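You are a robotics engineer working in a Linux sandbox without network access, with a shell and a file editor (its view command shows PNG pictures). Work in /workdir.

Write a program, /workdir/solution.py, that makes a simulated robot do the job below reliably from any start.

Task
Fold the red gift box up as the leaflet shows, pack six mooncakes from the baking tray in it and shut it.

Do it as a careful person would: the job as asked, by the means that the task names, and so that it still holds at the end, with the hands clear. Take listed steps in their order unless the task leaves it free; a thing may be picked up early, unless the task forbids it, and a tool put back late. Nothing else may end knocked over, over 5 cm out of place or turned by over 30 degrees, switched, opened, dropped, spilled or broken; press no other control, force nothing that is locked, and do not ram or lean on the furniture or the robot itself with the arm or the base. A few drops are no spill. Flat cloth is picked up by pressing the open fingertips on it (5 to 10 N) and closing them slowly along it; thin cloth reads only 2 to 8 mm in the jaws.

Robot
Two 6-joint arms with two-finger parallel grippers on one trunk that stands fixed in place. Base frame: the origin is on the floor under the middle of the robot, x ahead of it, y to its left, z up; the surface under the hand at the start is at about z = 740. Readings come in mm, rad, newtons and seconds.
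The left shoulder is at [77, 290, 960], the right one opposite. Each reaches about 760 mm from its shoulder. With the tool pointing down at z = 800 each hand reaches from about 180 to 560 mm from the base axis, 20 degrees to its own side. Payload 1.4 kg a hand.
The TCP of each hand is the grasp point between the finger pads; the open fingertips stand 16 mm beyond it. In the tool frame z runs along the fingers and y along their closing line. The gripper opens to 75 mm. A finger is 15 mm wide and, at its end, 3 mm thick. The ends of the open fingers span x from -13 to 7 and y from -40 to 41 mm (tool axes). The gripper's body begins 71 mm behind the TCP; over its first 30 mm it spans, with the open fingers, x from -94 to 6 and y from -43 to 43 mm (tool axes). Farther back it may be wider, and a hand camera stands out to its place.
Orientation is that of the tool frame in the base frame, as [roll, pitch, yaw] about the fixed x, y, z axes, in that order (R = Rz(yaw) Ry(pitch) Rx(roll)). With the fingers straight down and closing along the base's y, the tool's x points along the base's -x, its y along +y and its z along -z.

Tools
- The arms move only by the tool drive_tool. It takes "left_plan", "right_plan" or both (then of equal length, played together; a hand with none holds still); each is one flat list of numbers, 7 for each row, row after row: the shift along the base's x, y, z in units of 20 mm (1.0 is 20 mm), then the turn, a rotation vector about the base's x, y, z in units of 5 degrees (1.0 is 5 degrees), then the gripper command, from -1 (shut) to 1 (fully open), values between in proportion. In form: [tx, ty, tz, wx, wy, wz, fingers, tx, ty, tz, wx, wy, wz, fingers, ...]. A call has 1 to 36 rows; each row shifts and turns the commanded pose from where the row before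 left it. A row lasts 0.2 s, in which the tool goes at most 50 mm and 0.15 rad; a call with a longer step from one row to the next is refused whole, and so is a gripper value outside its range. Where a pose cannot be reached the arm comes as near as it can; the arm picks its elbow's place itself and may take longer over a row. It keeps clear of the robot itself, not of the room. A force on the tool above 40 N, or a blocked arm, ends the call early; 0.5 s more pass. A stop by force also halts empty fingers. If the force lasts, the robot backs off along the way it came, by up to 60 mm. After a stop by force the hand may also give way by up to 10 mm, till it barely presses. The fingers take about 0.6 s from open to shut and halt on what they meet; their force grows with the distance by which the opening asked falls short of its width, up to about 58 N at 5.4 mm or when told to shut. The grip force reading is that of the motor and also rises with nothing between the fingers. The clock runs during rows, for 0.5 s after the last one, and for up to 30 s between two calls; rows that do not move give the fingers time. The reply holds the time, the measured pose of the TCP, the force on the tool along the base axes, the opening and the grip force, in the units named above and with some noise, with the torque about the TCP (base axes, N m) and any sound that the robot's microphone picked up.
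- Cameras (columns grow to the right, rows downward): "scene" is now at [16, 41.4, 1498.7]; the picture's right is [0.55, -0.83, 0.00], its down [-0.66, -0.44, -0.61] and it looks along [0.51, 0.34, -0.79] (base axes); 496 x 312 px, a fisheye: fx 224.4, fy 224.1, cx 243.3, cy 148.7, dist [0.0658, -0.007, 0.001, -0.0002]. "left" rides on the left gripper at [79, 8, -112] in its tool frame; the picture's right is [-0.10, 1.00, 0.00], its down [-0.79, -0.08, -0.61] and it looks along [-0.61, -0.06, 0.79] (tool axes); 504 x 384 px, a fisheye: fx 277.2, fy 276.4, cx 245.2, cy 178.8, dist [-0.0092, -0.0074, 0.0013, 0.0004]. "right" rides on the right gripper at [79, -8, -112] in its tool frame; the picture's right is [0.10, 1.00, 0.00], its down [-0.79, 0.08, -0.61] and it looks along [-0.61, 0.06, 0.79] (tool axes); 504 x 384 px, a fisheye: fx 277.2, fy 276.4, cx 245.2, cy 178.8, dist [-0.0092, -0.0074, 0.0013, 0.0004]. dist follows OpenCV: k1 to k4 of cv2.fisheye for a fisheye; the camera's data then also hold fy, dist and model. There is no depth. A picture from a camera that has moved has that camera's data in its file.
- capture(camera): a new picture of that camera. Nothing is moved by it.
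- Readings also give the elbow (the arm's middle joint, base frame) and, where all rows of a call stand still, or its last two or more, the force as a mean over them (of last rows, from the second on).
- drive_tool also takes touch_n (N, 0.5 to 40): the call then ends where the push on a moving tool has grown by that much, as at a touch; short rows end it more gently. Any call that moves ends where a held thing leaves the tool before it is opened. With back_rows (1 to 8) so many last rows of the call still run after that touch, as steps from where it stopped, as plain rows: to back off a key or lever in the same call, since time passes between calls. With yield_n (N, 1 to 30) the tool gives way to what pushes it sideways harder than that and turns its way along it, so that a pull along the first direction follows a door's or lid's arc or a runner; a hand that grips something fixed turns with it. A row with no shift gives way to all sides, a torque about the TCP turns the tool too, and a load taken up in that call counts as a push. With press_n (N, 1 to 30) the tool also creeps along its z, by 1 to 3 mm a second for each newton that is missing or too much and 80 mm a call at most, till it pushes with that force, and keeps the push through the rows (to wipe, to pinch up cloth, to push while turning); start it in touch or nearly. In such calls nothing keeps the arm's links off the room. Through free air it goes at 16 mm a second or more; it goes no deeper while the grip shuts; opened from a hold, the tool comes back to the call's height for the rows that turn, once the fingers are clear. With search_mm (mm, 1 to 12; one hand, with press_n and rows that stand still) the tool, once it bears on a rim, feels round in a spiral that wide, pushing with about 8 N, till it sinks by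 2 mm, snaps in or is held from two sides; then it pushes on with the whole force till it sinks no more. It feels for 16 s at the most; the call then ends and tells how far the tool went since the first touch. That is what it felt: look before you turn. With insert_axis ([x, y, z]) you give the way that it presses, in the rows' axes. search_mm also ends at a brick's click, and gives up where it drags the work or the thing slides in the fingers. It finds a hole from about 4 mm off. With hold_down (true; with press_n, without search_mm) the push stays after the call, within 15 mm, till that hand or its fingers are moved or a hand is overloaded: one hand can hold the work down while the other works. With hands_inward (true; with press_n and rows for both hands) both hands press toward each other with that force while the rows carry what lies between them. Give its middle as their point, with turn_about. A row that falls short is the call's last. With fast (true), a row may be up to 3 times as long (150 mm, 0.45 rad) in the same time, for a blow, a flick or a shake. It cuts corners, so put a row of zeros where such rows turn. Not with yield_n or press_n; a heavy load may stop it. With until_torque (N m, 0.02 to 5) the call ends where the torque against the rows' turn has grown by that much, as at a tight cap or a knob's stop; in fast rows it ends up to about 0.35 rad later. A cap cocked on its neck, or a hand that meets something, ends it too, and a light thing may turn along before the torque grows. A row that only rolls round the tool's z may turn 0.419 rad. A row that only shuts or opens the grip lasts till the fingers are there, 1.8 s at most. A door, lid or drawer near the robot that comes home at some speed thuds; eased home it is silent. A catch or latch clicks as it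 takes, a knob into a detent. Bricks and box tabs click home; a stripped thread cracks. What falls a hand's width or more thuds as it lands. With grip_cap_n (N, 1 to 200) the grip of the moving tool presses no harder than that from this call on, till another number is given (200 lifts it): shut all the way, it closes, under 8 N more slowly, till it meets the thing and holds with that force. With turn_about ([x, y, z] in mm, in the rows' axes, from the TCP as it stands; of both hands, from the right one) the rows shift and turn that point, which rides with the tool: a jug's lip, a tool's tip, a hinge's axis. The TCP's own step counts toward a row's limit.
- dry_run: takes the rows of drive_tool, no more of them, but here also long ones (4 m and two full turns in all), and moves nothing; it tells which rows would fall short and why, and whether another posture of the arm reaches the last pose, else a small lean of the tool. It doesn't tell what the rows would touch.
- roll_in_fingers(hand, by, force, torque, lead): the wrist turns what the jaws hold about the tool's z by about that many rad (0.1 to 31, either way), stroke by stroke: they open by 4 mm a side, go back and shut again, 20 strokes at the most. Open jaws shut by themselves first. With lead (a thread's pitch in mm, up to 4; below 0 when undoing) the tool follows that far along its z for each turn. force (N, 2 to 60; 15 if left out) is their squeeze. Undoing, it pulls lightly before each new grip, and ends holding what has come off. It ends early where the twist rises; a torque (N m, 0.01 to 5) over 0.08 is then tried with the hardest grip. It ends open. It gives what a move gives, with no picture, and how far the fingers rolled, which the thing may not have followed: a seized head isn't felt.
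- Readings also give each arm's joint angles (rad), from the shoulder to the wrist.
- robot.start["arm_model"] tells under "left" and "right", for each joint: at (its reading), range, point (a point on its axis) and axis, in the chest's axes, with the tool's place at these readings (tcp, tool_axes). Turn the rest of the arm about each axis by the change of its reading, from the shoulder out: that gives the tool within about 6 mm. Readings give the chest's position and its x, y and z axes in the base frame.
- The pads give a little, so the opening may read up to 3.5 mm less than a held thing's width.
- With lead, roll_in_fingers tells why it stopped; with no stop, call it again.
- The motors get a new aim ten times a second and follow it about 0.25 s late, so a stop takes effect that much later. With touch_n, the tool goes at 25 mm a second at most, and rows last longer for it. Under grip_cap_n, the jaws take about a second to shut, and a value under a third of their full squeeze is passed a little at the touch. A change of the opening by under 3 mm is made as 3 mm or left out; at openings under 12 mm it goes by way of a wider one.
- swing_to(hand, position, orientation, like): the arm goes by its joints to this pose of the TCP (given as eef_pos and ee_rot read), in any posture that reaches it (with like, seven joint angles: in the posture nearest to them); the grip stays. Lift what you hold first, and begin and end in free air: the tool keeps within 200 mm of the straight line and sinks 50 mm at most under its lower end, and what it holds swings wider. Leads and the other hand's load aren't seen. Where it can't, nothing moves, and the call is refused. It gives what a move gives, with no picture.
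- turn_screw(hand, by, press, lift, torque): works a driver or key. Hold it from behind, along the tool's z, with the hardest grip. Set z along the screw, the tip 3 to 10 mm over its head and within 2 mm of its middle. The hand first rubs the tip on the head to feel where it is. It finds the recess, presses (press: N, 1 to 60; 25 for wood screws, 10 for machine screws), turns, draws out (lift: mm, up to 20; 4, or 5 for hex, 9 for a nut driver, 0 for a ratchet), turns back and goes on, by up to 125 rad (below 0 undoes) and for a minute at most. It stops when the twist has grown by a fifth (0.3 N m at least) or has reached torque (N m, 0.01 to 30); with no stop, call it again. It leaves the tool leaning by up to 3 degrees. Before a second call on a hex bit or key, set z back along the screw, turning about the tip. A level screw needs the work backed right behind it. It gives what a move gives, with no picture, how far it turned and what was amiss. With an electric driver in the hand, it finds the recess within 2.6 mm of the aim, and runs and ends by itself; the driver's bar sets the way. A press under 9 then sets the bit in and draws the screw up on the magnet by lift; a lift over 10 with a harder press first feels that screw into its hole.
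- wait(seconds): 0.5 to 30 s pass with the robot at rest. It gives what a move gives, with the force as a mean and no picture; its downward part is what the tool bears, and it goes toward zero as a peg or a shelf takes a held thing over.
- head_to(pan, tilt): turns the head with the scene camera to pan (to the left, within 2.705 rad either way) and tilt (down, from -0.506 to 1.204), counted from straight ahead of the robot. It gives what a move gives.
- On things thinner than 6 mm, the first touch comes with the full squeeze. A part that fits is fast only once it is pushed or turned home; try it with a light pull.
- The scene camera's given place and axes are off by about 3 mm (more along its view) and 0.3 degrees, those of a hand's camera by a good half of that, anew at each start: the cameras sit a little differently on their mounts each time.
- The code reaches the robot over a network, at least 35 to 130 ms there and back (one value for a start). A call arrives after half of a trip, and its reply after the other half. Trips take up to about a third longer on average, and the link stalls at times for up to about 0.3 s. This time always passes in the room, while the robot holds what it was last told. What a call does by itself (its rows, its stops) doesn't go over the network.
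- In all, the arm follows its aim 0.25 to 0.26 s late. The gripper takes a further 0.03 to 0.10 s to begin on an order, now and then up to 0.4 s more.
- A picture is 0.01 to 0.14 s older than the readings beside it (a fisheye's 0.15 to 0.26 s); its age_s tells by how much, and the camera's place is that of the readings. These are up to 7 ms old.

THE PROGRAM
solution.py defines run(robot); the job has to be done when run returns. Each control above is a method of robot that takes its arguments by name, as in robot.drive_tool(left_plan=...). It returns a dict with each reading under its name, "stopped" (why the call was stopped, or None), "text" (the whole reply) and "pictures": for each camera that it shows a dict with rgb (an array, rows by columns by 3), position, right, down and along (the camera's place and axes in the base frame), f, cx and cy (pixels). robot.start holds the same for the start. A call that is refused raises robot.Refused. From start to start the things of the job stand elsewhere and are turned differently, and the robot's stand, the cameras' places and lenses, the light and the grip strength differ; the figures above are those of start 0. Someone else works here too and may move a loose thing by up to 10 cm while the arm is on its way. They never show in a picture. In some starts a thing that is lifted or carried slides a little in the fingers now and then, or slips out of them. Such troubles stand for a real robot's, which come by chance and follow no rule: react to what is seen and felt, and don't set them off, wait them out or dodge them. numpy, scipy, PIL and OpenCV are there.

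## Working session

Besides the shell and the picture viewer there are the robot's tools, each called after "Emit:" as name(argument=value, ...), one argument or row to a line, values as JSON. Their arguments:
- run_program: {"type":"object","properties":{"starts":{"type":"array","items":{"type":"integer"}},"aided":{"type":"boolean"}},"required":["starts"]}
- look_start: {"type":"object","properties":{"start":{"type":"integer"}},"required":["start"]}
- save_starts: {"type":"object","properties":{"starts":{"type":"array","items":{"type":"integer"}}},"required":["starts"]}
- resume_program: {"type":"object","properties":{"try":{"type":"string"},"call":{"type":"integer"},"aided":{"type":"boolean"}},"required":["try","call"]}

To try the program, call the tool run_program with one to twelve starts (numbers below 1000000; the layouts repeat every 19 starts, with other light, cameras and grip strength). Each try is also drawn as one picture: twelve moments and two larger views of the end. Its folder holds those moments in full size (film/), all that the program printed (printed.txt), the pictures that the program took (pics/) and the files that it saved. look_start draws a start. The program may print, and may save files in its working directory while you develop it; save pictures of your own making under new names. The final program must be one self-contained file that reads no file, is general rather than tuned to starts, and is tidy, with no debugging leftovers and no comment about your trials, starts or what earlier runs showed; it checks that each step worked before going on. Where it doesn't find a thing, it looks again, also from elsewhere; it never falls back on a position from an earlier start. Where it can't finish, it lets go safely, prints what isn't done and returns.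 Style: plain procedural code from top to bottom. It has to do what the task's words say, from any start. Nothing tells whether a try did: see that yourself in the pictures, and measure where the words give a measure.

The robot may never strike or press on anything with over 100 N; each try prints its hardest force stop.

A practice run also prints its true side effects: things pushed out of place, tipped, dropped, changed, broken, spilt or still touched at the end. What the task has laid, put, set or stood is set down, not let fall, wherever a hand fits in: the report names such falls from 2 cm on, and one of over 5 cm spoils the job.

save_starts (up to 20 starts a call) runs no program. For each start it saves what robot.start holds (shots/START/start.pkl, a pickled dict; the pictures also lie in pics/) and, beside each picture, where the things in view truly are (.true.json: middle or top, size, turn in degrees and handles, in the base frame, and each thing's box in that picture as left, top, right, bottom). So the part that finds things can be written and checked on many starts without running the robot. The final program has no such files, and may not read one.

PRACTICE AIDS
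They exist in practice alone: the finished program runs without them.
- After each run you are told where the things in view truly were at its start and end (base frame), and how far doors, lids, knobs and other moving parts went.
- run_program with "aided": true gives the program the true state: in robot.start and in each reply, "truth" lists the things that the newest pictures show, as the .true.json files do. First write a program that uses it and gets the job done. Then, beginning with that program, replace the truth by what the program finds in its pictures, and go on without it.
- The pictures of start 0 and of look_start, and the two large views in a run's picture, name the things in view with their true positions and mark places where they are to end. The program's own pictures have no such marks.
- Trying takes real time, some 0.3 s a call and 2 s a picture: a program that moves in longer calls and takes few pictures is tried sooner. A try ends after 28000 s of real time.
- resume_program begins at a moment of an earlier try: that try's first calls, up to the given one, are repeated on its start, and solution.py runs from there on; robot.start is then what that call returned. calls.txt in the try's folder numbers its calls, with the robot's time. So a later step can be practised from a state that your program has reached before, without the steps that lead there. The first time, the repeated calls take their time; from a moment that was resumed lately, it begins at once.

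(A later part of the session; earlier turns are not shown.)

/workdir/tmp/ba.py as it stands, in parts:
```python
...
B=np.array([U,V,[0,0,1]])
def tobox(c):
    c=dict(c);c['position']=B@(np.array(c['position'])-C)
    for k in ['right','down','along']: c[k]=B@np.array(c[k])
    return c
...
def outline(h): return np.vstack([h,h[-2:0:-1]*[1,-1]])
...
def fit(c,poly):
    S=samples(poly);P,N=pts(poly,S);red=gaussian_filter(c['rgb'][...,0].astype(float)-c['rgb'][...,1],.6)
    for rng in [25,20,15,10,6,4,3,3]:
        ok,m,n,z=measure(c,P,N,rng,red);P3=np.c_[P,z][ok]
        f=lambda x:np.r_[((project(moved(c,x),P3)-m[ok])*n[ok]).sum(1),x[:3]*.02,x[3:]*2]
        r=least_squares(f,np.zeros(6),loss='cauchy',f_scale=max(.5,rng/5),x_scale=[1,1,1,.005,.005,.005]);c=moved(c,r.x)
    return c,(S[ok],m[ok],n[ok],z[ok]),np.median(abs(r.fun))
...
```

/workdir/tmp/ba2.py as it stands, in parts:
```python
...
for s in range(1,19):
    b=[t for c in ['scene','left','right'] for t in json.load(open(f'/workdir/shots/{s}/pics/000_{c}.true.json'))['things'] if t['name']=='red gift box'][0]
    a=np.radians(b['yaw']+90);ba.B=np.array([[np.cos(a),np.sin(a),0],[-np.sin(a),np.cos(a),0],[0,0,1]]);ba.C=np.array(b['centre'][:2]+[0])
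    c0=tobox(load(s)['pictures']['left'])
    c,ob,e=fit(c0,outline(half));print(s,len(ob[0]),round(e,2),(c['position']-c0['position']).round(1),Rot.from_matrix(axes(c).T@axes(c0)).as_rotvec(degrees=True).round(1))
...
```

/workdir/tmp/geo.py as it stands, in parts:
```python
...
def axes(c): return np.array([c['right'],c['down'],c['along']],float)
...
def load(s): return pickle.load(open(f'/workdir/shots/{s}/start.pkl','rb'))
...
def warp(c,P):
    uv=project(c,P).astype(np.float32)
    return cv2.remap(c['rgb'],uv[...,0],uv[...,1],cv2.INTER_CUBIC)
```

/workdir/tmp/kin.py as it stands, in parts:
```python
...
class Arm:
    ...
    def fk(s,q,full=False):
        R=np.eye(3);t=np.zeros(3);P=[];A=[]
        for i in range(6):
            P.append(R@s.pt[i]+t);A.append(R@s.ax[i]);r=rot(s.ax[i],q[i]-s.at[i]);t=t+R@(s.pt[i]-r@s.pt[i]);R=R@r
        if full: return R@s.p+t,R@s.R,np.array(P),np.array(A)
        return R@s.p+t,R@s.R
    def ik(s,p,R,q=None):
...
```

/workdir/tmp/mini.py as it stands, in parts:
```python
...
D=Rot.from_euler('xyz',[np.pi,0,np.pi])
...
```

Emit:
run_program(
  starts=[0,3],
  aided=true,
)

```text
start 0: the program ran to its end; ended at 161 s after 135 calls; force stops 0; side effects: none; picture: runs/006_start0/film.png
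truly, at the start (base frame, mm): red gift box middle [405.0, 160.0, 741.0], turned -85.0 degrees; mooncake middle [405.0, -167.0, 756.0], turned 140.0 degrees; red gift box inside top [407.0, 160.0, 743.0], turned -85.0 degrees; mooncake middle [325.0, -166.0, 756.0], turned 106.0 degrees; mooncake middle [327.0, -86.0, 756.0], turned 89.0 degrees; mooncake middle [407.0, -87.0, 756.0], turned 123.0 degrees; mooncake middle [485.0, -169.0, 756.0], turned 174.0 degrees; mooncake middle [487.0, -89.0, 756.0], turned 157.0 degrees; red gift box front wall middle [304.0, 150.0, 741.0], turned to -0.0 degrees (shut 90.0, open 0.0); red gift box wall top middle [277.0, 148.0, 741.0], turned to -0.0 degrees (shut 90.0, open 0.0); red gift box inner wall middle [249.0, 145.0, 741.0], turned to -0.0 degrees (shut 90.0, open 0.0); baking tray middle [406.0, -127.0, 746.0], turned -91.0 degrees; red gift box right front ear middle [315.0, 25.0, 741.0], turned to -0.0 degrees (shut 90.0, open 0.0); red gift box right side middle [417.0, 34.0, 741.0], turned to 0.0 degrees (shut 90.0, open 0.0); red gift box left front ear middle [291.0, 276.0, 741.0], turned to -0.0 degrees (shut 90.0, open 0.0); red gift box left side middle [393.0, 286.0, 741.0], turned to 0.0 degrees (shut 90.0, open 0.0)
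truly, at the end (base frame, mm): red gift box middle [405.0, 160.0, 741.0], turned -85.0 degrees; mooncake middle [405.0, -167.0, 756.0], turned 140.0 degrees; red gift box inside top [407.0, 160.0, 743.0], turned -85.0 degrees; mooncake middle [325.0, -166.0, 756.0], turned 106.0 degrees; mooncake middle [327.0, -86.0, 756.0], turned 89.0 degrees; mooncake middle [407.0, -87.0, 756.0], turned 123.0 degrees; mooncake middle [485.0, -169.0, 756.0], turned 174.0 degrees; mooncake middle [487.0, -89.0, 756.0], turned 157.0 degrees; red gift box front wall middle [304.0, 150.0, 741.0], turned to -0.0 degrees (shut 90.0, open 0.0); red gift box wall top middle [277.0, 148.0, 741.0], turned to -0.0 degrees (shut 90.0, open 0.0); red gift box right front ear middle [315.0, 25.0, 741.0], turned to -0.0 degrees (shut 90.0, open 0.0); red gift box inner wall middle [249.0, 145.0, 741.0], turned to -0.0 degrees (shut 90.0, open 0.0); red gift box right side middle [417.0, 34.0, 741.0], turned to 0.0 degrees (shut 90.0, open 0.0); red gift box left front ear middle [291.0, 276.0, 741.0], turned to -0.0 degrees (shut 90.0, open 0.0); red gift box back wall middle [506.0, 169.0, 741.0], turned to -0.0 degrees (shut 90.0, open 0.0); red gift box left side middle [393.0, 286.0, 741.0], turned to 0.0 degrees (shut 90.0, open 0.0)
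truly, parts that move: red gift box front wall turns from 90 (shut) to 0 (open) degrees: -0 at the start, -0 to -0 on the way, -0 at the end; red gift box wall top turns from 90 (shut) to 0 (open) degrees: -0 at the start, -0 to -0 on the way, -0 at the end; red gift box inner wall turns from 90 (shut) to 0 (open) degrees: -0 at the start, -0 to -0 on the way, -0 at the end; red gift box right front ear turns from 90 (shut) to 0 (open) degrees: -0 at the start, -0 to -0 on the way, -0 at the end; red gift box right side turns from 90 (shut) to 0 (open) degrees: 0 at the start, 0 to 0 on the way, 0 at the end; red gift box left front ear turns from 90 (shut) to 0 (open) degrees: -0 at the start, -0 to -0 on the way, -0 at the end; red gift box left side turns from 90 (shut) to 0 (open) degrees: 0 at the start, 0 to 0 on the way, 0 at the end; red gift box back wall turns from 90 (shut) to 0 (open) degrees: -0 at the start, -0 to -0 on the way, -0 at the end
 0.2] F [-2.9, 0.7, 0.3] 75.0 
l [313.2 110.7 837.6] e [-0.3 -2.1  0.2] [-0.8  0.4  0. ] F [-1.3, 1.8, -0.7] 75.0 
l [340.5 260.9 852.2] e [-1.9 -1.7 -0.3] [0.8 0.1 0.5] F [-1.5, -0.9, 0.0] 75.0 
l [396.1 133.1 836.9] e [-1.1 -1.2  1.9] [-0.5  0.  -0. ] F [-2.3, 1.9, -0.5] 75.0 
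l [381.2 272.5 830.1] e [-0.2 -1.9 -0.9] [0.7 0.  0.4] F [0.3, -0.2, -0.7] 75.0 
l [437.9 182.5 860.8] e [-2.2 -1.2  1.1] [-0.7 -0.4 -0.1] F [-3.2, 0.6, -1.2] 75.0 
l [368.1 187.4 853.1] e [-3.8 -0.8 -4.2] [ 0.9  1.2 -1.1] F [3.0, -0.7, -1.9] 75.0 
l [300. 300. 950.] e [ 3.  -4.8 -2.3] [-0.6 -0.2  0.2] F [2.4, 0.3, -0.2] 75.0 
l [250. 480. 950.] e [-0.7 -2.6 -0.8] [ 0.2  0.  -0.1] F [-1.5, -2.0, -1.7] 75.0 
r [335.8 105.1 870.6] e [ 1.5 -3.3  2.6] [-0.3  0.2 -0.9] F [-2.5, -3.4, 1.3] 75.0 
r [362.2 103.9 814.2] e [3.3 2.3 6.3] [ 0.3 -0.8  0.6] F [-1.5, -0.8, 0.6] 75.0 
r [289.7  69.9 854.5] e [ 2.5  1.3 -6.1] [-0.1  0.6 -0.1] F [1.0, 2.4, -0.8] 75.0 
r [333.9 141.4 842.8] e [1.9 1.2 3.5] [ 1.1  0.3 -0.6] F [-2.3, -8.3, -1.0] 75.0 
r [278.1 105.4 871.9] e [-0.  -0.9 -8.1] [-1.6  0.4  0.6] F [1.5, 3.2, -0.3] 75.0 
r [312.   67.2 919.9] e [ 1.3  1.1 -2.2] [-0.1 -0.2 -0.1] F [-2.4, -1.6, -0.3] 75.0 
r [383.1  71.1 882.3] e [ 0.5 -1.3 -9.3] [-1.1  1.2 -0.3] F [2.3, 4.5, 0.0] 75.0 
r [356.8  -0.4 843.5] e [-0.7  0.8 -6.5] [-0.8  0.1  0.6] F [2.7, 1.6, -2.0] 75.0 
r [352.   21.3 861.2] e [ 0.2 -1.1 -6.3] [-0.8  1.2 -0.3] F [1.3, 2.6, -0.3] 75.0 
r [336.2 133.1 843.7] e [4.2 1.8 6.5] [ 0.5 -1.1  0.8] F [-3.0, -4.5, 1.4] 75.0 
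r [361.4 106.2 900.6] e [-1.7 -0.8 -9.2] [-0.8  0.3  0.8] F [1.3, 2.2, -0.1] 75.0 
r [335.6  92.7 874.9] e [-0.5 -1.  -8.6] [-0.7  1.  -0.5] F [2.9, 4.3, 0.2] 75.0 
r [367.8 155.5 853. ] e [ 0.  -0.5  3.4] [ 0.2  0.5 -0.3] F [-1.5, -4.8, -0.1] 75.0 
r [328.1 101.3 875.9] e [-0.1  1.1 -7.9] [-1.2  0.   1.1] F [1.8, 5.4, -0.4] 75.0 
r [347.2 127.9 827.1] e [-0.2 -1.5 -8.9] [-1.2  0.3 -0.5] F [1.8, 3.9, -1.5] 75.0 
r [373.6 142.  806. ] e [2.1 4.1 8. ] [ 1.   0.  -0.2] F [0.4, -0.2, 1.3] 75.0 
r [414.1 117.1 824. ] e [2.3 3.3 6.2] [ 0.4 -1.2  0.7] F [-4.3, -4.1, 0.1] 75.0 
r [373.9 132.5 863.5] e [ 1.2  1.2 -6.4] [0.1 0.4 0.7] F [0.3, 1.5, 0.3] 75.0 
r [400.7  73.8 845.9] e [-0.4  2.7  0.6] [-0.4 -0.1 -0.3] F [-0.9, 0.9, 0.0] 75.0 
r [344.8  91.1 893.2] e [-1.3 -1.2 -7.9] [-1.   1.2 -0.6] F [2.2, 2.8, 0.6] 75.0 
r [359.2 105.  839.1] e [0.1 1.8 3.9] [-0.1 -0.6  0.7] F [0.7, 0.3, 0.2] 75.0 
r [323.3 109.8 831.4] e [0.8 2.2 4.6] [ 0.9 -0.2  0.6] F [-1.6, -4.6, -0.2] 75.0

start 3: the program ran to its end; ended at 155 s after 135 calls; force stops 0; side effects: none; picture: runs/006_start3/film.png
truly, at the start (base frame, mm): red gift box middle [357.0, 171.0, 741.0], turned -82.0 degrees; mooncake middle [305.0, -79.0, 756.0], turned 96.0 degrees; red gift box inside top [359.0, 171.0, 743.0], turned -82.0 degrees; mooncake middle [394.0, -149.0, 756.0], turned 147.0 degrees; mooncake middle [464.0, -61.0, 756.0], turned 164.0 degrees; mooncake middle [473.0, -140.0, 756.0], turned -179.0 degrees; mooncake middle [385.0, -70.0, 756.0], turned 130.0 degrees; mooncake middle [314.0, -158.0, 756.0], turned 113.0 degrees; red gift box front wall middle [257.0, 156.0, 741.0], turned to -0.0 degrees (shut 90.0, open 0.0); red gift box wall top middle [229.0, 152.0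, 741.0], turned to -0.0 degrees (shut 90.0, open 0.0); red gift box inner wall middle [202.0, 148.0, 741.0], turned to -0.0 degrees (shut 90.0, open 0.0); red gift box right front ear middle [274.0, 31.0, 741.0], turned to -0.0 degrees (shut 90.0, open 0.0); red gift box right side middle [375.0, 46.0, 741.0], turned to 0.0 degrees (shut 90.0, open 0.0); red gift box back wall middle [457.0, 186.0, 741.0], turned to -0.0 degrees (shut 90.0, open 0.0); red gift box left front ear middle [237.0, 281.0, 741.0], turned to -0.0 degrees (shut 90.0, open 0.0); red gift box left side middle [339.0, 296.0, 741.0], turned to 0.0 degrees (shut 90.0, open 0.0)
truly, at the end (base frame, mm): red gift box middle [357.0, 171.0, 741.0], turned -82.0 degrees; mooncake middle [305.0, -79.0, 756.0], turned 96.0 degrees; red gift box inside top [359.0, 171.0, 743.0], turned -82.0 degrees; mooncake middle [394.0, -149.0, 756.0], turned 147.0 degrees; mooncake middle [464.0, -61.0, 756.0], turned 164.0 degrees; mooncake middle [473.0, -140.0, 756.0], turned -179.0 degrees; mooncake middle [385.0, -70.0, 756.0], turned 130.0 degrees; mooncake middle [314.0, -158.0, 756.0], turned 113.0 degrees; red gift box front wall middle [257.0, 156.0, 741.0], turned to -0.0 degrees (shut 90.0, open 0.0); red gift box right front ear middle [274.0, 31.0, 741.0], turned to -0.0 degrees (shut 90.0, open 0.0); red gift box wall top middle [229.0, 152.0, 741.0], turned to -0.0 degrees (shut 90.0, open 0.0); red gift box inner wall middle [202.0, 148.0, 741.0], turned to -0.0 degrees (shut 90.0, open 0.0); red gift box right side middle [375.0, 46.0, 741.0], turned to 0.0 degrees (shut 90.0, open 0.0); red gift box left front ear middle [237.0, 281.0, 741.0], turned to -0.0 degrees (shut 90.0, open 0.0);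 red gift box right back ear middle [475.0, 61.0, 741.0], turned to 0.0 degrees (shut 90.0, open 0.0); red gift box back wall middle [457.0, 186.0, 741.0], turned to -0.0 degrees (shut 90.0, open 0.0)
truly, parts that move: red gift box front wall turns from 90 (shut) to 0 (open) degrees: -0 at the start, -0 to -0 on the way, -0 at the end; red gift box wall top turns from 90 (shut) to 0 (open) degrees: -0 at the start, -0 to -0 on the way, -0 at the end; red gift box inner wall turns from 90 (shut) to 0 (open) degrees: -0 at the start, -0 to -0 on the way, -0 at the end; red gift box right front ear turns from 90 (shut) to 0 (open) degrees: -0 at the start, -0 to -0 on the way, -0 at the end; red gift box right side turns from 90 (shut) to 0 (open) degrees: 0 at the start, 0 to 0 on the way, 0 at the end; red gift box back wall turns from 90 (shut) to 0 (open) degrees: -0 at the start, -0 to -0 on the way, -0 at the end; red gift box left front ear turns from 90 (shut) to 0 (open) degrees: -0 at the start, -0 to -0 on the way, -0 at the end; red gift box left side turns from 90 (shut) to 0 (open) degrees: 0 at the start, 0 to 0 on the way, 0 at the end
-0.5, 2.1, 0.0] 75.1 
l [294.4 274.5 852.2] e [-1.3  0.6 -2.3] [ 0.6 -0.2  0.6] F [-2.4, -0.8, -0.9] 75.1 
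l [347.4 144.8 836.9] e [-2.1 -0.3  0.1] [-0.5 -0.2 -0. ] F [-2.8, 1.1, 1.0] 75.1 
l [335.3 284.  830.1] e [-2.7  0.4 -0.1] [ 0.5 -0.1  0.5] F [-1.8, -1.3, -0.4] 75.1 
l [390.7 193.8 860.8] e [-1.1 -0.6  0.8] [-0.7 -0.9 -0.2] F [-2.9, 1.5, -0.4] 75.1 
l [321.1 198.6 853.1] e [-2.6  2.3 -2.3] [ 0.8  0.9 -0.6] F [2.2, -1.4, -1.3] 75.1 
l [352.8 170.4 885.8] e [-2.7  1.4 -5.9] [-0.4  0.9 -0.3] F [-0.1, 0.4, -1.2] 75.1 
l [300. 300. 950.] e [ 4.9 -1.7 -1.9] [-0.2 -0.6  0.1] F [0.9, -0.2, -0.5] 75.1 
l [250. 480. 950.] e [-0.1  1.  -0.4] [ 0.5 -0.1  0.1] F [-2.5, -1.7, -1.8] 75.1 
r [296.3 113.2 870.6] e [ 1.3 -3.4  2.3] [-0.4  0.1 -0.8] F [-1.1, -3.2, -0.4] 75.1 
r [318.8 112.6 814.2] e [1.8 2.5 9.2] [ 0.1 -1.1  0.4] F [-0.5, 0.0, 1.4] 75.1 
r [389.3  90.2 829.6] e [ 5.6  6.8 13.8] [ 1.1 -2.5 -0.3] F [-5.0, -3.3, -0.5] 75.1 
r [268.2  74.7 919.9] e [4.2 3.9 2.8] [0.7 0.1 0.1] F [3.3, 2.3, 1.7] 75.1 
r [342.2  76.9 882.3] e [-0.8  0.1 -6.6] [-0.7  1.2 -0.7] F [2.6, 3.4, -0.7] 75.1 
r [318.3   8.2 843.5] e [-0.9  0.8 -5.9] [-1.   0.4  0.5] F [1.2, 0.8, -1.4] 75.1 
r [312.4  26.4 861.2] e [-1.1 -1.3 -5.3] [-0.4  0.9 -0.4] F [0.9, 2.3, -0.7] 75.1 
r [292.7 141.1 843.7] e [0.9 0.6 5.4] [ 0.7 -1.1  0.3] F [-2.0, -3.5, 0.1] 75.1 
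r [314.3 111.  900.6] e [-0.7  1.4 -7.8] [-1.  -0.1  0.5] F [2.1, 2.6, -0.2] 75.1 
r [292.  100.6 874.9] e [-1.2 -1.8 -5.9] [-0.8  1.1 -0.7] F [2.5, 3.1, 1.1] 75.1 
r [323. 162. 853.] e [0.4 0.5 8.4] [ 1.   0.4 -0.7] F [-0.4, 0.3, 0.8] 75.1 
r [283.5 108.5 875.9] e [-0.3  5.5 -6.8] [-0.7 -0.8  0.6] F [1.3, 4.7, -1.4] 75.1 
r [302.8 137.  827.1] e [ 1.3 -2.4 -6.4] [-1.3 -0.1 -0.7] F [1.1, 3.3, -0.2] 75.1 
r [330.2 148.8 806. ] e [3.3 5.5 9.9] [ 1.7  0.1 -0.4] F [0.3, -0.1, 1.6] 75.1 
r [329.1 111.6 873. ] e [-0.2  2.6  3.5] [ 0.3 -0.9  0.7] F [-2.3, -3.0, -0.9] 75.1 
r [372.5 128.6 824. ] e [0.2 2.9 9.1] [ 0.3 -0.6 -0.6] F [-3.2, -3.2, 0.1] 75.1 
r [328.8 139.4 863.5] e [ -0.7  -0.4 -10.2] [-0.4  0.9  0.4] F [1.8, 1.3, -1.0] 75.1 
r [363.5  83.2 845.9] e [0.2 3.5 6.6] [ 0.1 -0.9 -0.4] F [-2.8, -1.7, 0.2] 75.1 
r [302.9  99.9 893.2] e [-1.4 -0.8 -5.7] [-0.6  1.2 -0.7] F [1.6, 4.0, 0.1] 75.1 
r [317.3 113.3 839.1] e [-1.   1.8  6.2] [ 0.2 -1.   0.5] F [-0.5, 0.8, 0.3] 75.1 
r [297.6 152.7 916.6] e [-1.5  1.3  5.2] [ 0.7 -1.5  0.6] F [-2.7, -3.1, -1.0] 75.1 
r [276.1 116.8 831.4] e [-3.2 -3.4 -7.6] [-0.9  0.8 -0.7] F [2.5, 2.5, -0.3] 75.1
```

```bash
cd /workdir/tmp; ls ../runs/006_start0; cat > cal.py <<'E'
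import ba,sys
from ba import *
from kin import *
np.set_printoptions(precision=2,suppress=True,linewidth=200)
H=np.array([[-179,0],[-179,38.5],[-182,39.5],[-182,71],[-179,73],[-179,96.3],[-132.3,99],[-132.3,139.5],[-110,149.2],[-73.4,149.2],[-73.3,151.2],[73.3,151.2],[73.4,149.2],[108,149.2],[130.4,139.5],[130.4,104],[133.5,102],[139.4,110.7],[147.5,120.2],[162,130.4],[178.7,138.6],[247.4,138.6],[262.5,100],[270,97],[270,91.8],[311,81],[311,0]],float)
if __name__=='__main__':
  for run in ['006_start0','006_start3']:
    st,log=pickle.load(open(f'../runs/{run}/cal.pkl','rb'))
    b=[t for t in st['truth'] if t['name']=='red gift box'][0]
    a=np.radians({'006_start0':5.2,'006_start3':8.3}[run]);ba.B=B=np.array([[np.cos(a),np.sin(a),0],[-np.sin(a),np.cos(a),0],[0,0,1]]);ba.C=C=np.array(b['centre'][:2]+[0])
    out=[];last=np.zeros(6)
    for h,r,c,p,Rm in log:
        arm=Arm(st,h);q=np.array(r[h+'_joint angles'])[J];pf,Rf=arm.fk(q)
        R=Rot.from_euler('xyz',r[h+'_ee_rot']).as_matrix();pr=np.array(r[h+'_eef_pos'])
        c0=tobox(c);c1,ob,e=fit(c0,outline(H))
        dR=B.T@axes(c1).T@axes(c0)@B;cp=B.T@c1['position']+C;pt=cp+dR@(pr-np.array(c['position']))
        dq=arm.ik(pt,dR@R,q)[0]-arm.ik(pr,R,q)[0]
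        if run=='006_start0': print(h[0],len(ob[0]),round(e,2),'fk',round(np.linalg.norm(pf-pr),1),'dp',pt-pr,'dq',np.degrees(dq),'q',q)
        out.append((h,q,pr,R,c,ob,pt,dR,e))
    pickle.dump((st,B,C,out),open(f'cal_{run}.pkl','wb'))
E
python3 cal.py
```

```text
cal.pkl
calls.txt
film
film.png
pics
printed.txt
solution.py
l 186 0.15 fk 0.3 dp [-2.24 -4.88  3.53] dq [ 1.08 -1.86  2.09 -2.38  0.44 -0.92] q [ 0.8   0.56  1.76  0.8   2.18 -0.36]
l 171 0.09 fk 0.7 dp [1.44 1.42 0.47] dq [ 0.14 -2.92  3.02 -3.46  0.2  -2.47] q [0.28 0.35 1.83 1.04 1.48 0.  ]
l 166 0.1 fk 0.2 dp [-4.36 -3.04  5.94] dq [ 1.63 -2.61  2.18 -1.75  0.88 -0.86] q [0.88 0.2  2.29 0.38 2.11 0.04]
l 178 0.08 fk 0.5 dp [-8.81 -0.82  6.53] dq [ 1.21 -4.59  3.58 -2.07  1.05 -1.67] q [ 0.23 -0.01  2.51  0.12  1.47  1.03]
l 121 0.08 fk 0.6 dp [-9.13  2.21  3.64] dq [-0.04 -4.63  3.83 -2.27  0.25 -2.45] q [0.04 0.03 2.51 0.21 1.01 0.8 ]
l 190 0.15 fk 0.2 dp [-4.32 -3.23  2.8 ] dq [ 1.27 -2.87  2.9  -2.82  0.54 -0.98] q [0.56 0.32 1.89 0.96 1.69 1.19]
l 123 0.06 fk 0.2 dp [-6.52  1.33  2.6 ] dq [ 0.43 -4.22  3.97 -3.09  0.56 -1.97] q [0.12 0.2  2.01 0.82 1.24 0.55]
l 115 0.09 fk 0.2 dp [-1.74  2.05  0.32] dq [ 0.23 -3.12  3.27 -3.45  0.63 -2.03] q [0.21 0.38 1.71 1.12 1.22 0.55]
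l 225 0.09 fk 0.4 dp [-2.58 -5.98 -1.57] dq [ 1.17 -2.12  3.09 -3.6   0.26 -0.87] q [0.85 0.79 1.2  1.44 1.92 0.44]
l 212 0.1 fk 0.2 dp [-1.67 -4.99  1.83] dq [ 1.24 -2.36  2.11 -2.5   0.13 -1.19] q [ 0.76  0.34  1.83  1.09  1.96 -0.12]
l 157 0.08 fk 0.4 dp [-3.79 -5.13  0.85] dq [ 1.44 -2.54  3.19 -3.35  0.35 -0.98] q [0.68 0.6  1.67 1.07 2.   0.71]
l 117 0.08 fk 0.4 dp [-2.52  2.55 -1.98] dq [ 0.05 -3.12  4.11 -4.44  0.46 -2.45] q [0.07 0.64 1.62 1.12 1.1  0.44]
l 232 0.09 fk 0.5 dp [ 2.19  3.76 -0.35] dq [-0.47 -2.62  2.95 -3.36  0.03 -2.68] q [ 0.15  0.33  2.    0.84  1.16 -0.49]
l 237 0.13 fk 0.2 dp [ 0.13 -0.81  3.13] dq [ 0.41 -2.97  3.14 -3.29  0.11 -1.9 ] q [ 0.47  0.39  1.67  1.03  1.75 -0.08]
l 150 0.07 fk 0.2 dp [ 0.19 -2.81  8.53] dq [ 0.79 -2.71  2.4  -2.64  0.43 -2.03] q [ 0.48  0.22  2.28  0.17  1.68 -0.65]
l 227 0.12 fk 0.6 dp [ 3.12  4.28 -1.15] dq [-0.52 -2.52  3.24 -3.89 -0.07 -3.06] q [-0.01  0.49  1.76  0.99  1.14 -0.74]
l 202 0.09 fk 0.4 dp [-6.62 -3.6   2.79] dq [ 1.72 -2.54  2.86 -2.41  0.69 -0.47] q [0.77 0.37 1.98 0.77 2.02 0.98]
l 245 0.1 fk 0.1 dp [-1.22  5.27  4.02] dq [-0.97 -3.3   2.76 -2.29 -0.57 -3.3 ] q [-0.06  0.01  2.4   0.35  1.16 -0.23]
l 198 0.11 fk 0.4 dp [-4.4  -2.21  2.96] dq [ 0.93 -3.17  4.09 -3.79  0.57 -1.36] q [0.41 0.57 1.65 0.91 1.68 1.05]
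l 182 0.09 fk 0.2 dp [4.12 2.83 5.  ] dq [-0.66 -2.28  2.14 -2.55 -0.5  -3.22] q [-0.01  0.26  2.16  0.56  1.14 -1.3 ]
l 186 0.11 fk 0.5 dp [ 3.52 -2.02  2.94] dq [ 0.21 -2.49  3.12 -3.69 -0.05 -2.14] q [ 0.4   0.64  1.46  1.03  1.59 -0.85]
l 112 0.07 fk 0.6 dp [-1.43  2.11 -2.14] dq [ 0.21 -3.1   4.12 -4.52  0.57 -2.32] q [0.12 0.67 1.6  1.11 1.17 0.27]
r 177 0.07 fk 0.3 dp [  3.81 -14.76  -9.45] dq [-1.29  0.79 -0.05  2.29 -0.15  0.55] q [ 1.11  0.59  1.6   0.47  1.8  -0.9 ]
r 205 0.12 fk 1.0 dp [-0.11 -9.93 -6.93] dq [-0.75  0.99 -0.8   2.53  0.24  0.88] q [0.84 0.79 1.41 0.48 1.36 0.2 ]
r 131 0.07 fk 0.5 dp [  0.73 -12.56  -8.03] dq [-0.91  0.5   0.82  1.09  0.22  0.97] q [1.07 0.58 1.61 0.62 1.77 0.19]
r 155 0.08 fk 0.4 dp [  5.55 -13.01  -6.5 ] dq [-1.07  2.27 -2.78  3.46  0.39  0.98] q [ 1.21  1.23  0.55  1.26  2.02 -0.79]
r 140 0.07 fk 0.7 dp [ 1.28 -8.49 -6.02] dq [-0.43  1.25 -0.7   2.05  0.66  1.1 ] q [1.13 0.83 1.1  1.1  1.9  0.78]
r 142 0.09 fk 0.6 dp [ 2.78 -6.19 -3.77] dq [-0.69  1.68 -2.02  2.71  0.61  1.23] q [0.82 0.77 1.05 1.24 1.33 0.71]
r 244 0.15 fk 0.4 dp [  0.53 -11.62  -7.22] dq [-1.    1.01 -0.38  1.97  0.03  1.08] q [ 0.9   0.83  1.07  0.96  1.65 -0.21]
r 114 0.08 fk 0.4 dp [ 1.94 -6.05 -3.4 ] dq [-0.94  1.35 -1.67  3.43  0.04  0.63] q [0.45 0.67 1.84 0.3  0.74 0.65]
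r 229 0.14 fk 0.5 dp [  1.13 -14.67 -10.41] dq [-1.44  0.54  0.89  0.93 -0.51  0.52] q [ 1.01  0.43  1.94  0.25  1.87 -0.71]
r 223 0.12 fk 0.5 dp [  3.11 -12.05  -6.82] dq [-0.99  1.2  -0.93  2.4   0.29  0.92] q [ 1.02  0.97  0.91  0.97  1.63 -0.03]
r 226 0.09 fk 0.5 dp [ 2.69 -6.44 -5.8 ] dq [-0.52  2.71 -3.95  3.77  0.75  1.17] q [0.86 0.96 0.76 1.26 1.57 1.05]
r 218 0.11 fk 0.5 dp [  2.38 -12.46  -5.98] dq [-1.07  1.07 -0.45  2.05  0.16  1.12] q [ 1.04  0.98  0.84  1.21  1.73 -0.3 ]
r 175 0.07 fk 0.6 dp [  5.66 -12.23  -8.57] dq [-1.06  2.04 -2.24  3.03  0.18  0.8 ] q [ 1.19  1.18  0.64  1.07  2.11 -0.85]
r 218 0.08 fk 0.4 dp [  1.03 -10.6   -6.1 ] dq [-0.68  1.1  -0.4   1.91  0.3   1.11] q [ 1.11  1.07  0.68  1.31  1.87 -0.34]
r 158 0.07 fk 0.6 dp [  3.78 -15.29  -9.41] dq [-1.14  1.07 -0.33  2.4   0.12  0.67] q [ 1.13  0.86  1.33  0.6   1.84 -0.96]
r 145 0.06 fk 0.5 dp [  5.81 -13.5  -13.09] dq [-1.29  0.98  0.09  1.56 -0.43  0.49] q [ 1.16  0.86  1.58  0.    2.08 -1.  ]
r 159 0.07 fk 0.2 dp [ -0.97 -10.24  -5.95] dq [-0.61  3.22 -5.39  5.2   0.5   1.02] q [ 0.79  1.2   0.57  1.08  1.17 -0.51]
r 138 0.08 fk 0.3 dp [ 5.29 -8.67 -6.06] dq [-0.95  4.87 -8.47  6.39  0.53  1.03] q [0.85 1.12 0.61 1.18 1.45 0.81]
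r 143 0.11 fk 0.5 dp [-0.75 -6.42 -4.2 ] dq [-0.54  1.22 -1.54  3.03  0.48  1.41] q [0.61 0.92 1.19 0.7  0.88 0.22]
r 209 0.11 fk 0.4 dp [  2.27 -13.92  -7.3 ] dq [-1.07  0.85  0.03  1.98  0.16  0.99] q [ 1.07  0.8   1.12  1.01  1.77 -0.78]
r 227 0.13 fk 0.4 dp [ -0.18 -10.59  -7.06] dq [-0.73  1.05 -0.7   2.4   0.29  0.94] q [ 0.9   0.82  1.23  0.72  1.45 -0.04]
r 128 0.06 fk 0.6 dp [  5.08 -10.5   -5.33] dq [-1.1   1.27 -1.16  2.18  0.39  0.9 ] q [1.   0.94 1.01 1.04 1.75 0.76]
```

```bash
cd /workdir/tmp; cat > cal2.py <<'E'
from cal import *
def feats(arm,q):
    p,R,P,A=arm.fk(q,True)
    pts=[(P[1]+P[2])/2,(P[2]+P[3])/2,P[4],(P[5]+p)/2];m=[1.4,1.0,.8,.8];first=[1,2,3,5]
    return np.array([sum(mm*A[i]@np.cross(pp-P[i],[0,0,-9.81e-3]) for pp,mm,f in zip(pts,m,first) if f>=i) for i in range(6)])
for run in ['006_start0','006_start3']:
  st,B,C,out=pickle.load(open(f'cal_{run}.pkl','rb'))
  for h in ['left','right']:
    arm=Arm(st,h);D=[o for o in out if o[0]==h and o[8]<.2 and len(o[5][0])>100]
    T=[feats(arm,o[1]) for o in D]
    dqs=[np.sign(o[1]-D[i-1][1]) for i,o in enumerate(D)]
    for name,use in [('joints',[0]),('joints+tool',[0,1]),('joints+base',[0,3]),('joints+tool+base',[0,1,3]),('j+tool+grav+base',[0,1,2,3]),('+backlash',[0,1,2,3,4]),('+gain',[0,1,2,3,5])]:
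        def f(x,split=False):
            X=np.zeros((6,6));X[use]=x.reshape(-1,6);r=[]
            for o,t,s in zip(D,T,dqs):
                q=o[1];p0,R0=arm.fk(q);p,R=arm.fk(q+np.radians(X[0]+X[2]*t*.2+X[4]*s+X[5]*(q-arm.at)))
                p=p+R@X[1,:3];R=R@Rot.from_rotvec(np.radians(X[1,3:])).as_matrix()
                Rb=Rot.from_rotvec(np.radians(X[3,3:])).as_matrix();p=Rb@(p-[400,160,740])+[400,160,740]+X[3,:3];R=Rb@R
                r.append(np.r_[p-p0+o[2]-o[6],3*Rot.from_matrix(R@R0.T@o[7].T).as_rotvec(degrees=True)])
            if split: return np.array(r),X
            return np.r_[np.ravel(r),x*.05]
        r=least_squares(f,np.zeros(6*len(use)));e,X=f(r.x,True)
        print(run,h,name,'rms',np.sqrt((e**2).mean(0))/[1,1,1,3,3,3])
        if name in('joints+tool','j+tool+grav+base'): print('   ',*X[use])
E
python3 cal2.py
```

```text
006_start0 left joints rms [2.75 3.3  2.25 0.32 0.2  0.22]
006_start0 left joints+tool rms [1.38 1.3  1.45 0.25 0.27 0.23]
    [ 0.68 -1.29  2.87 -4.47  0.02 -1.83] [ 2.56  2.38 -8.18 -0.26 -0.38  0.01]
006_start0 left joints+base rms [2.35 1.1  0.68 0.26 0.16 0.18]
006_start0 left joints+tool+base rms [0.92 0.78 0.49 0.13 0.12 0.17]
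006_start0 left j+tool+grav+base rms [0.84 0.73 0.35 0.1  0.1  0.14]
    [ 0.57 -0.32  0.65 -3.46 -0.14 -2.31] [ 2.15  3.07 -3.5  -0.1  -0.23 -0.04] [-0.    0.4   0.22  2.45  3.22  5.7 ] [-4.04  1.42  6.36 -0.03 -0.92  0.44]
006_start0 left +backlash rms [0.77 0.66 0.36 0.1  0.1  0.09]
006_start0 left +gain rms [0.81 0.72 0.33 0.1  0.07 0.13]
006_start0 right joints rms [1.49 2.09 1.35 0.32 0.24 0.2 ]
006_start0 right joints+tool rms [1.28 1.52 0.67 0.29 0.27 0.2 ]
    [-1.13  0.65 -0.16  2.    0.3   1.33] [-0.13  2.49  1.67 -0.15  0.08 -0.59]
006_start0 right joints+base rms [1.36 1.21 0.65 0.23 0.2  0.16]
006_start0 right joints+tool+base rms [1.17 0.78 0.58 0.18 0.09 0.14]
006_start0 right j+tool+grav+base rms [1.18 0.78 0.5  0.16 0.09 0.14]
    [-1.2  -0.68  1.67  1.99  0.01  1.64] [ 0.83  2.06 -0.94 -0.31 -0.08  0.06] [ 0.    0.24 -0.51  1.01  2.15  2.23] [ 4.49  5.88 -1.75 -0.16 -0.74  0.91]
006_start0 right +backlash rms [0.67 0.48 0.49 0.16 0.09 0.07]
006_start0 right +gain rms [1.16 0.74 0.51 0.16 0.09 0.14]
006_start3 left joints rms [1.88 1.5  1.13 0.28 0.22 0.17]
006_start3 left joints+tool rms [0.6  0.59 0.45 0.22 0.2  0.2 ]
    [-0.43 -0.06  0.38 -1.   -1.27 -2.1 ] [ 0.04  0.64 -5.41 -0.1  -0.21  1.61]
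006_start3 left joints+base rms [1.67 0.94 0.69 0.2  0.19 0.16]
006_start3 left joints+tool+base rms [0.49 0.61 0.43 0.13 0.17 0.17]
006_start3 left j+tool+grav+base rms [0.44 0.56 0.32 0.1  0.1  0.14]
    [-0.56  0.44  0.1  -0.64 -1.41 -2.31] [ 0.46  1.02 -4.35  0.02 -0.04  1.53] [-0.    0.22 -0.11  2.61  3.99  3.76] [ 3.04 -1.19  5.15 -0.08 -1.02  0.05]
006_start3 left +backlash rms [0.42 0.54 0.3  0.1  0.09 0.09]
006_start3 left +gain rms [0.44 0.53 0.33 0.11 0.1  0.12]
006_start3 right joints rms [2.67 3.08 1.95 0.44 0.5  0.4 ]
006_start3 right joints+tool rms [2.29 2.55 1.71 0.42 0.48 0.35]
    [-2.25  0.95 -0.31  2.68 -0.72  2.4 ] [-0.45  3.46  1.99 -0.   -0.37 -0.26]
006_start3 right joints+base rms [2.4  2.14 1.74 0.42 0.43 0.26]
006_start3 right joints+tool+base rms [2.11 2.11 1.68 0.41 0.32 0.24]
006_start3 right j+tool+grav+base rms [2.05 1.95 1.62 0.34 0.26 0.24]
    [-1.99  0.34 -2.74  1.84 -0.87  2.9 ] [-0.37  2.49  2.45 -0.14 -0.41  0.98] [0.   0.87 2.83 5.28 3.57 4.73] [ 6.2   8.51 19.62  1.29 -1.49  1.46]
006_start3 right +backlash rms [1.87 1.61 1.58 0.38 0.23 0.23]
006_start3 right +gain rms [2.05 1.83 1.45 0.33 0.27 0.25]
```

```bash
cd /workdir/tmp; python3 - <<'E'
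from cal import *
x,y=np.meshgrid(np.arange(1000,-50,-2.8),np.arange(750,-500,-3.2),indexing='ij')
x,y=np.meshgrid(np.arange(1000,-50,-3.),np.arange(720,-450,-3.),indexing='ij')
ims=[]
def px(p): p=np.asarray(p,float);return np.stack([(720-p[...,1])/3,(1000-p[...,0])/3],-1).astype(np.int32)
for s in range(19):
    c=load(s)['pictures']['scene'];im=warp(c,np.stack([x,y,0*x+742],-1))[:,:,::-1];im=(255*(im/255)**.6).astype(np.uint8).copy()
    b=[t for c in ['scene','left','right'] for t in json.load(open(f'/workdir/shots/{s}/pics/000_{c}.true.json'))['things'] if t['name']=='red gift box'][0]
    a=np.radians(b['yaw']+90);B=np.array([[np.cos(a),np.sin(a)],[-np.sin(a),np.cos(a)]])
    cv2.polylines(im,[px(outline(H)@B+b['centre'][:2])],True,(0,255,255),1)
    for yy,col in [(300,(0,255,0)),(-300,(255,100,0))]:
        cv2.circle(im,tuple(px([60,yy])),4,col,-1);cv2.circle(im,tuple(px([60,yy])),int(470/3),col,1)
    cv2.putText(im,str(s),(5,25),0,0.8,(0,255,255),2);ims.append(im)
ims.append(im*0)
cv2.imwrite('a.png',np.vstack([np.hstack(ims[i*5:i*5+5]) for i in range(4)]))
arm=Arm(load(0),'left')
D=Rot.from_euler('xyz',[np.pi,0,np.pi])
for z in [756,800,850,900]:
  o=[]
  for t in [-30,-15,0,15,30,45,60,75]:
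    R=(Rot.from_euler('y',-t,degrees=True)*D).as_matrix()
    ok=[r for r in range(60,800,10) if arm.ik(np.array([60+r,300,z]),R)[1]<.1]
    o.append((t,min(ok),max(ok)) if ok else (t,))
  print(z,o)
E
```

```text
756 [(-30, 60, 350), (-15, 60, 420), (0, 70, 490), (15, 130, 550), (30, 200, 610), (45, 260, 670), (60, 330, 720), (75, 470, 740)]
800 [(-30, 60, 330), (-15, 60, 410), (0, 60, 480), (15, 90, 540), (30, 170, 610), (45, 250, 670), (60, 310, 720), (75, 440, 750)]
850 [(-30, 60, 300), (-15, 60, 390), (0, 60, 470), (15, 60, 530), (30, 80, 600), (45, 190, 660), (60, 290, 720), (75, 350, 750)]
900 [(-30, 60, 250), (-15, 60, 350), (0, 60, 440), (15, 60, 520), (30, 60, 580), (45, 120, 650), (60, 190, 710), (75, 330, 750)]
```

View /workdir/tmp/a.png

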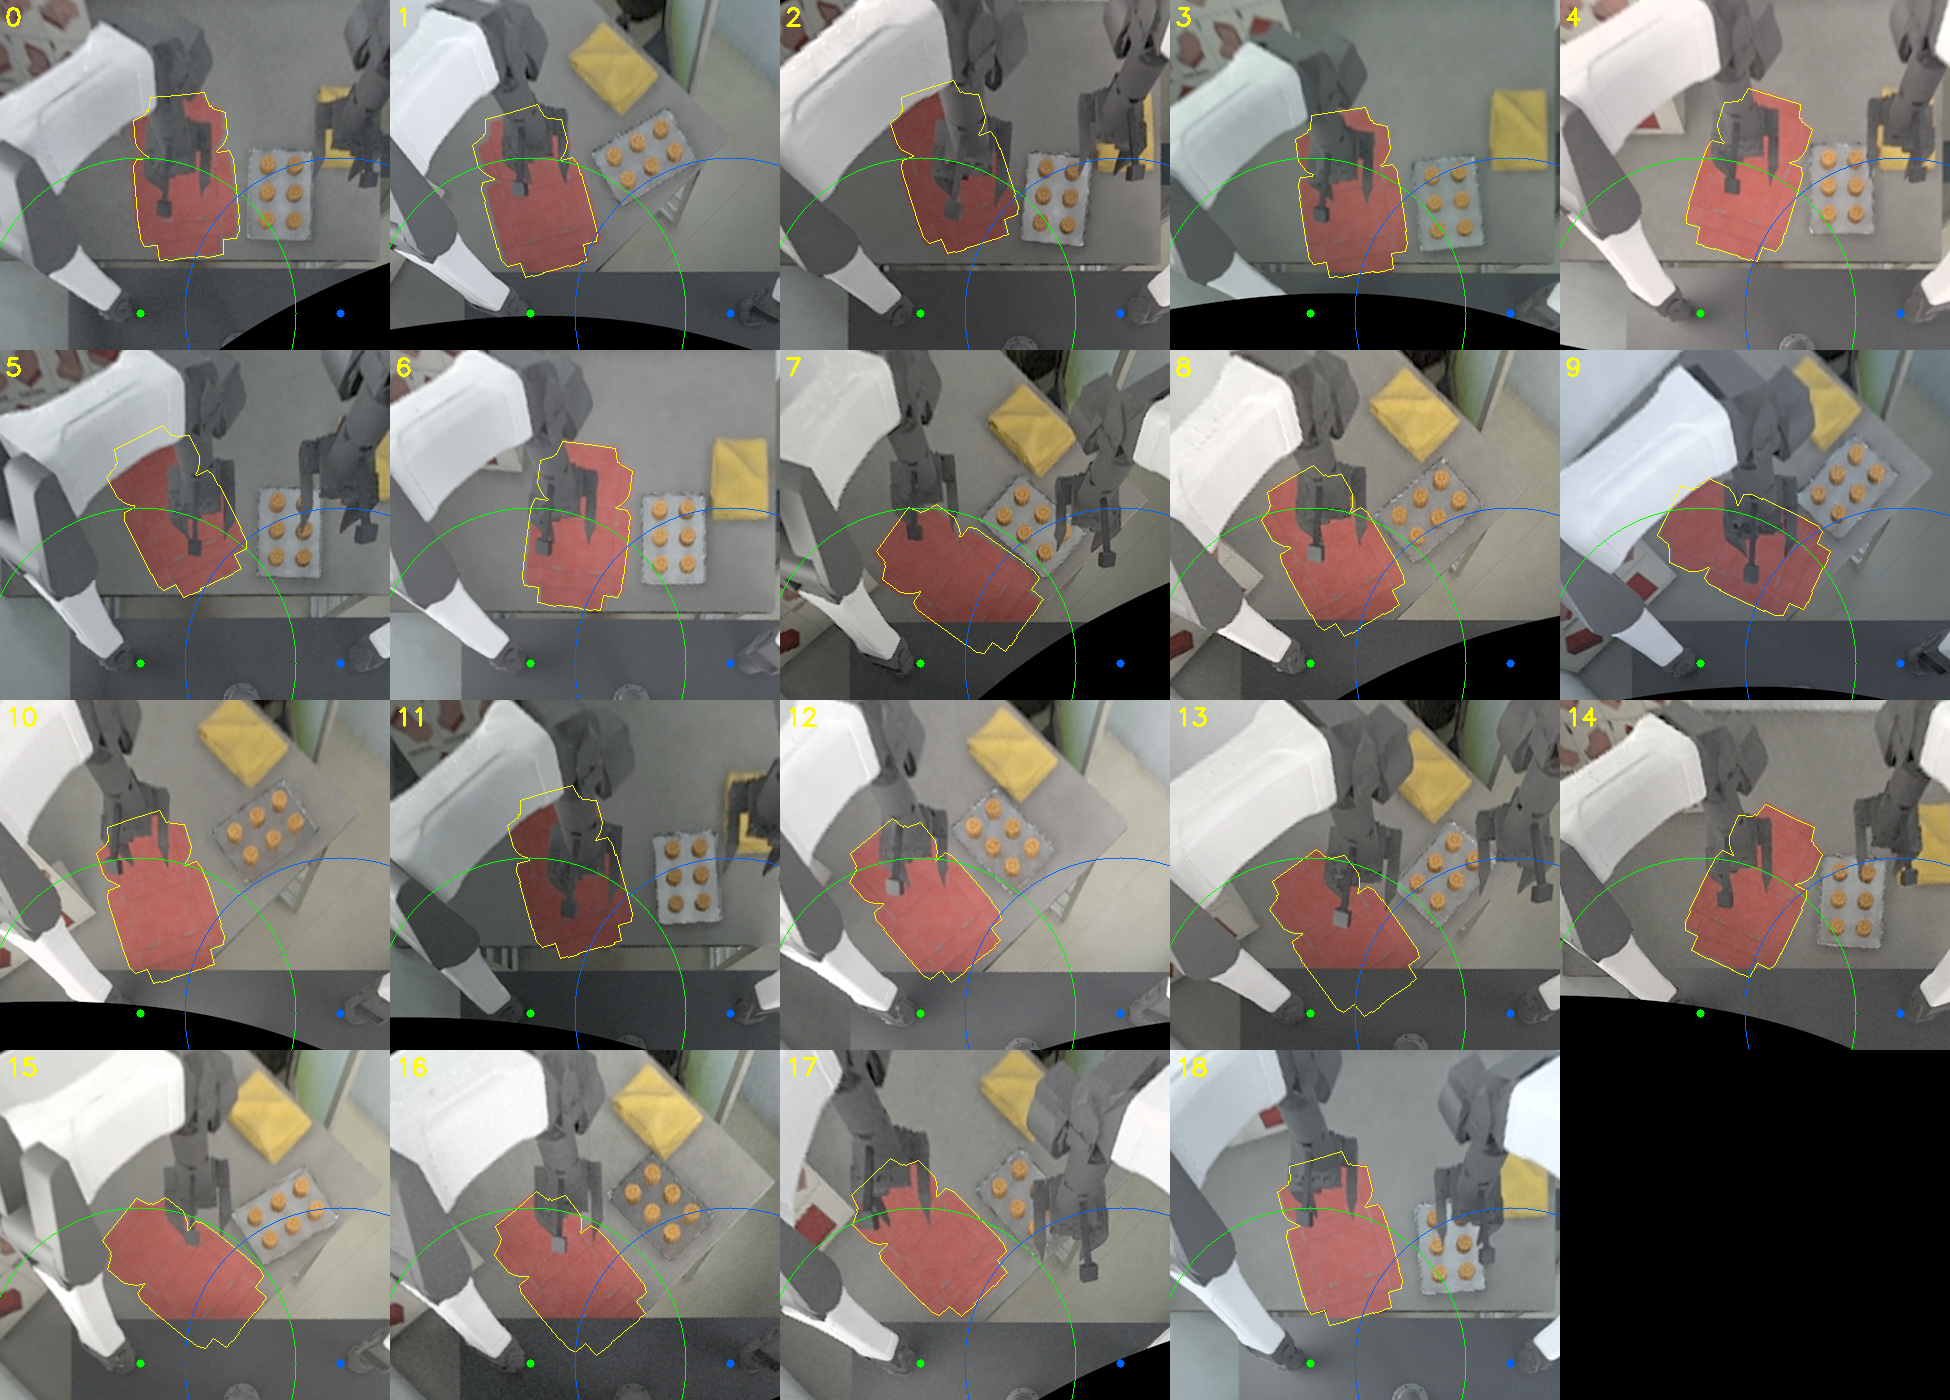

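```bash
cd /workdir/tmp; python3 - <<'E'
from cal import *
for run in ['006_start0','006_start3']:
  st,log=pickle.load(open(f'../runs/{run}/cal.pkl','rb'))
  for h in ['left','right']:
    arm=Arm(st,h);L=[l for l in log if l[0]==h];rows=[]
    for i in range(1,len(L)):
        _,r,c,p,Rm=L[i];R=Rot.from_euler('xyz',r[h+'_ee_rot']).as_matrix();pr=np.array(r[h+'_eef_pos'])
        qc=arm.ik(p,Rm)[0];qm=arm.ik(pr,R,qc)[0]
        p0,R0=L[i-1][3:];w=Rot.from_matrix(Rm@R0.T).as_rotvec()
        qb=arm.ik(p+(p0-p)*.15,Rot.from_rotvec(-w*.15).as_matrix()@Rm,qc)[0]
        rows.append(np.r_[np.degrees(qm-qc),np.degrees(qc-qb)])
    rows=np.array(rows);o=[]
    for j in range(6):
        m=abs(rows[:,6+j])>.4;A=np.c_[np.ones(m.sum()),np.sign(rows[m,6+j])];x=np.linalg.lstsq(A,rows[m,j],rcond=None)[0]
        o.append(f'{x[0]:.2f}/{x[1]:.2f}/{np.std(rows[m,j]-A@x):.2f}')
    print(run,h,'bias/lag/sd',*o)
E
```

```text
006_start0 left bias/lag/sd 0.19/-0.24/0.20 0.29/-0.71/0.28 -0.24/-0.53/0.33 0.24/-0.61/0.27 0.08/-0.69/0.24 0.23/-0.41/0.26
006_start0 right bias/lag/sd -0.01/-0.21/0.12 0.68/-0.81/0.36 -0.86/-0.06/0.59 0.41/-0.47/0.33 -0.05/-0.43/0.12 -0.17/-0.54/0.14
006_start3 left bias/lag/sd 0.08/-0.17/0.16 -0.21/-0.68/0.29 0.28/-0.62/0.33 0.07/-0.66/0.35 0.21/-0.57/0.14 0.20/-0.42/0.20
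006_start3 right bias/lag/sd 0.12/-0.28/0.09 0.16/-1.09/0.52 -0.38/-0.53/1.05 0.22/-0.51/0.61 0.09/-0.59/0.12 0.17/-0.50/0.12
```

```bash
cd /workdir/tmp; python3 - <<'E'
from cal import *
for run in ['006_start0','006_start3']:
  st,log=pickle.load(open(f'../runs/{run}/cal.pkl','rb'))
  for h in ['left','right']:
    arm=Arm(st,h);L=[l for l in log if l[0]==h];rows=[]
    for i in range(len(L)):
        _,r,c,p,Rm=L[i];R=Rot.from_euler('xyz',r[h+'_ee_rot']).as_matrix();pr=np.array(r[h+'_eef_pos'])
        qc=arm.ik(p,Rm)[0];qm=arm.ik(pr,R,qc)[0];pp,RR,P,A=arm.fk(qm,True)
        F=np.array(r.get(h+'_mean force',r[h+'_contact_force']));tau=np.cross(A,pp-P)@F/1000+A@r[h+'_wrist_torque']
        rows.append(np.r_[qm-qc,tau])
    rows=np.array(rows);o=[]
    for j in range(6):
        A=np.c_[np.ones(len(rows)),rows[:,j]];x=np.linalg.lstsq(A,rows[:,6+j],rcond=None)[0]
        o.append(f'{x[0]:.2f}/{x[1]:.0f}/{np.std(rows[:,6+j]-A@x):.2f}')
    print(run,h,'bias/kp/sd',*o)
E
```

```text
006_start0 left bias/kp/sd -0.01/21/0.22 0.14/-15/0.21 0.42/69/0.51 0.23/-33/0.47 0.00/-3/0.08 -0.05/5/0.08
006_start0 right bias/kp/sd 0.04/45/0.36 0.23/-18/0.48 0.31/28/1.13 0.16/-27/1.01 0.02/-1/0.14 -0.00/1/0.11
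006_start3 left bias/kp/sd -0.01/26/0.25 0.12/-11/0.26 -0.10/68/0.44 0.14/-34/0.39 0.05/-5/0.08 -0.03/3/0.08
006_start3 right bias/kp/sd 0.05/44/0.34 -0.09/-11/0.42 -0.08/26/0.95 0.00/-37/0.82 -0.01/-2/0.14 -0.01/2/0.09
```

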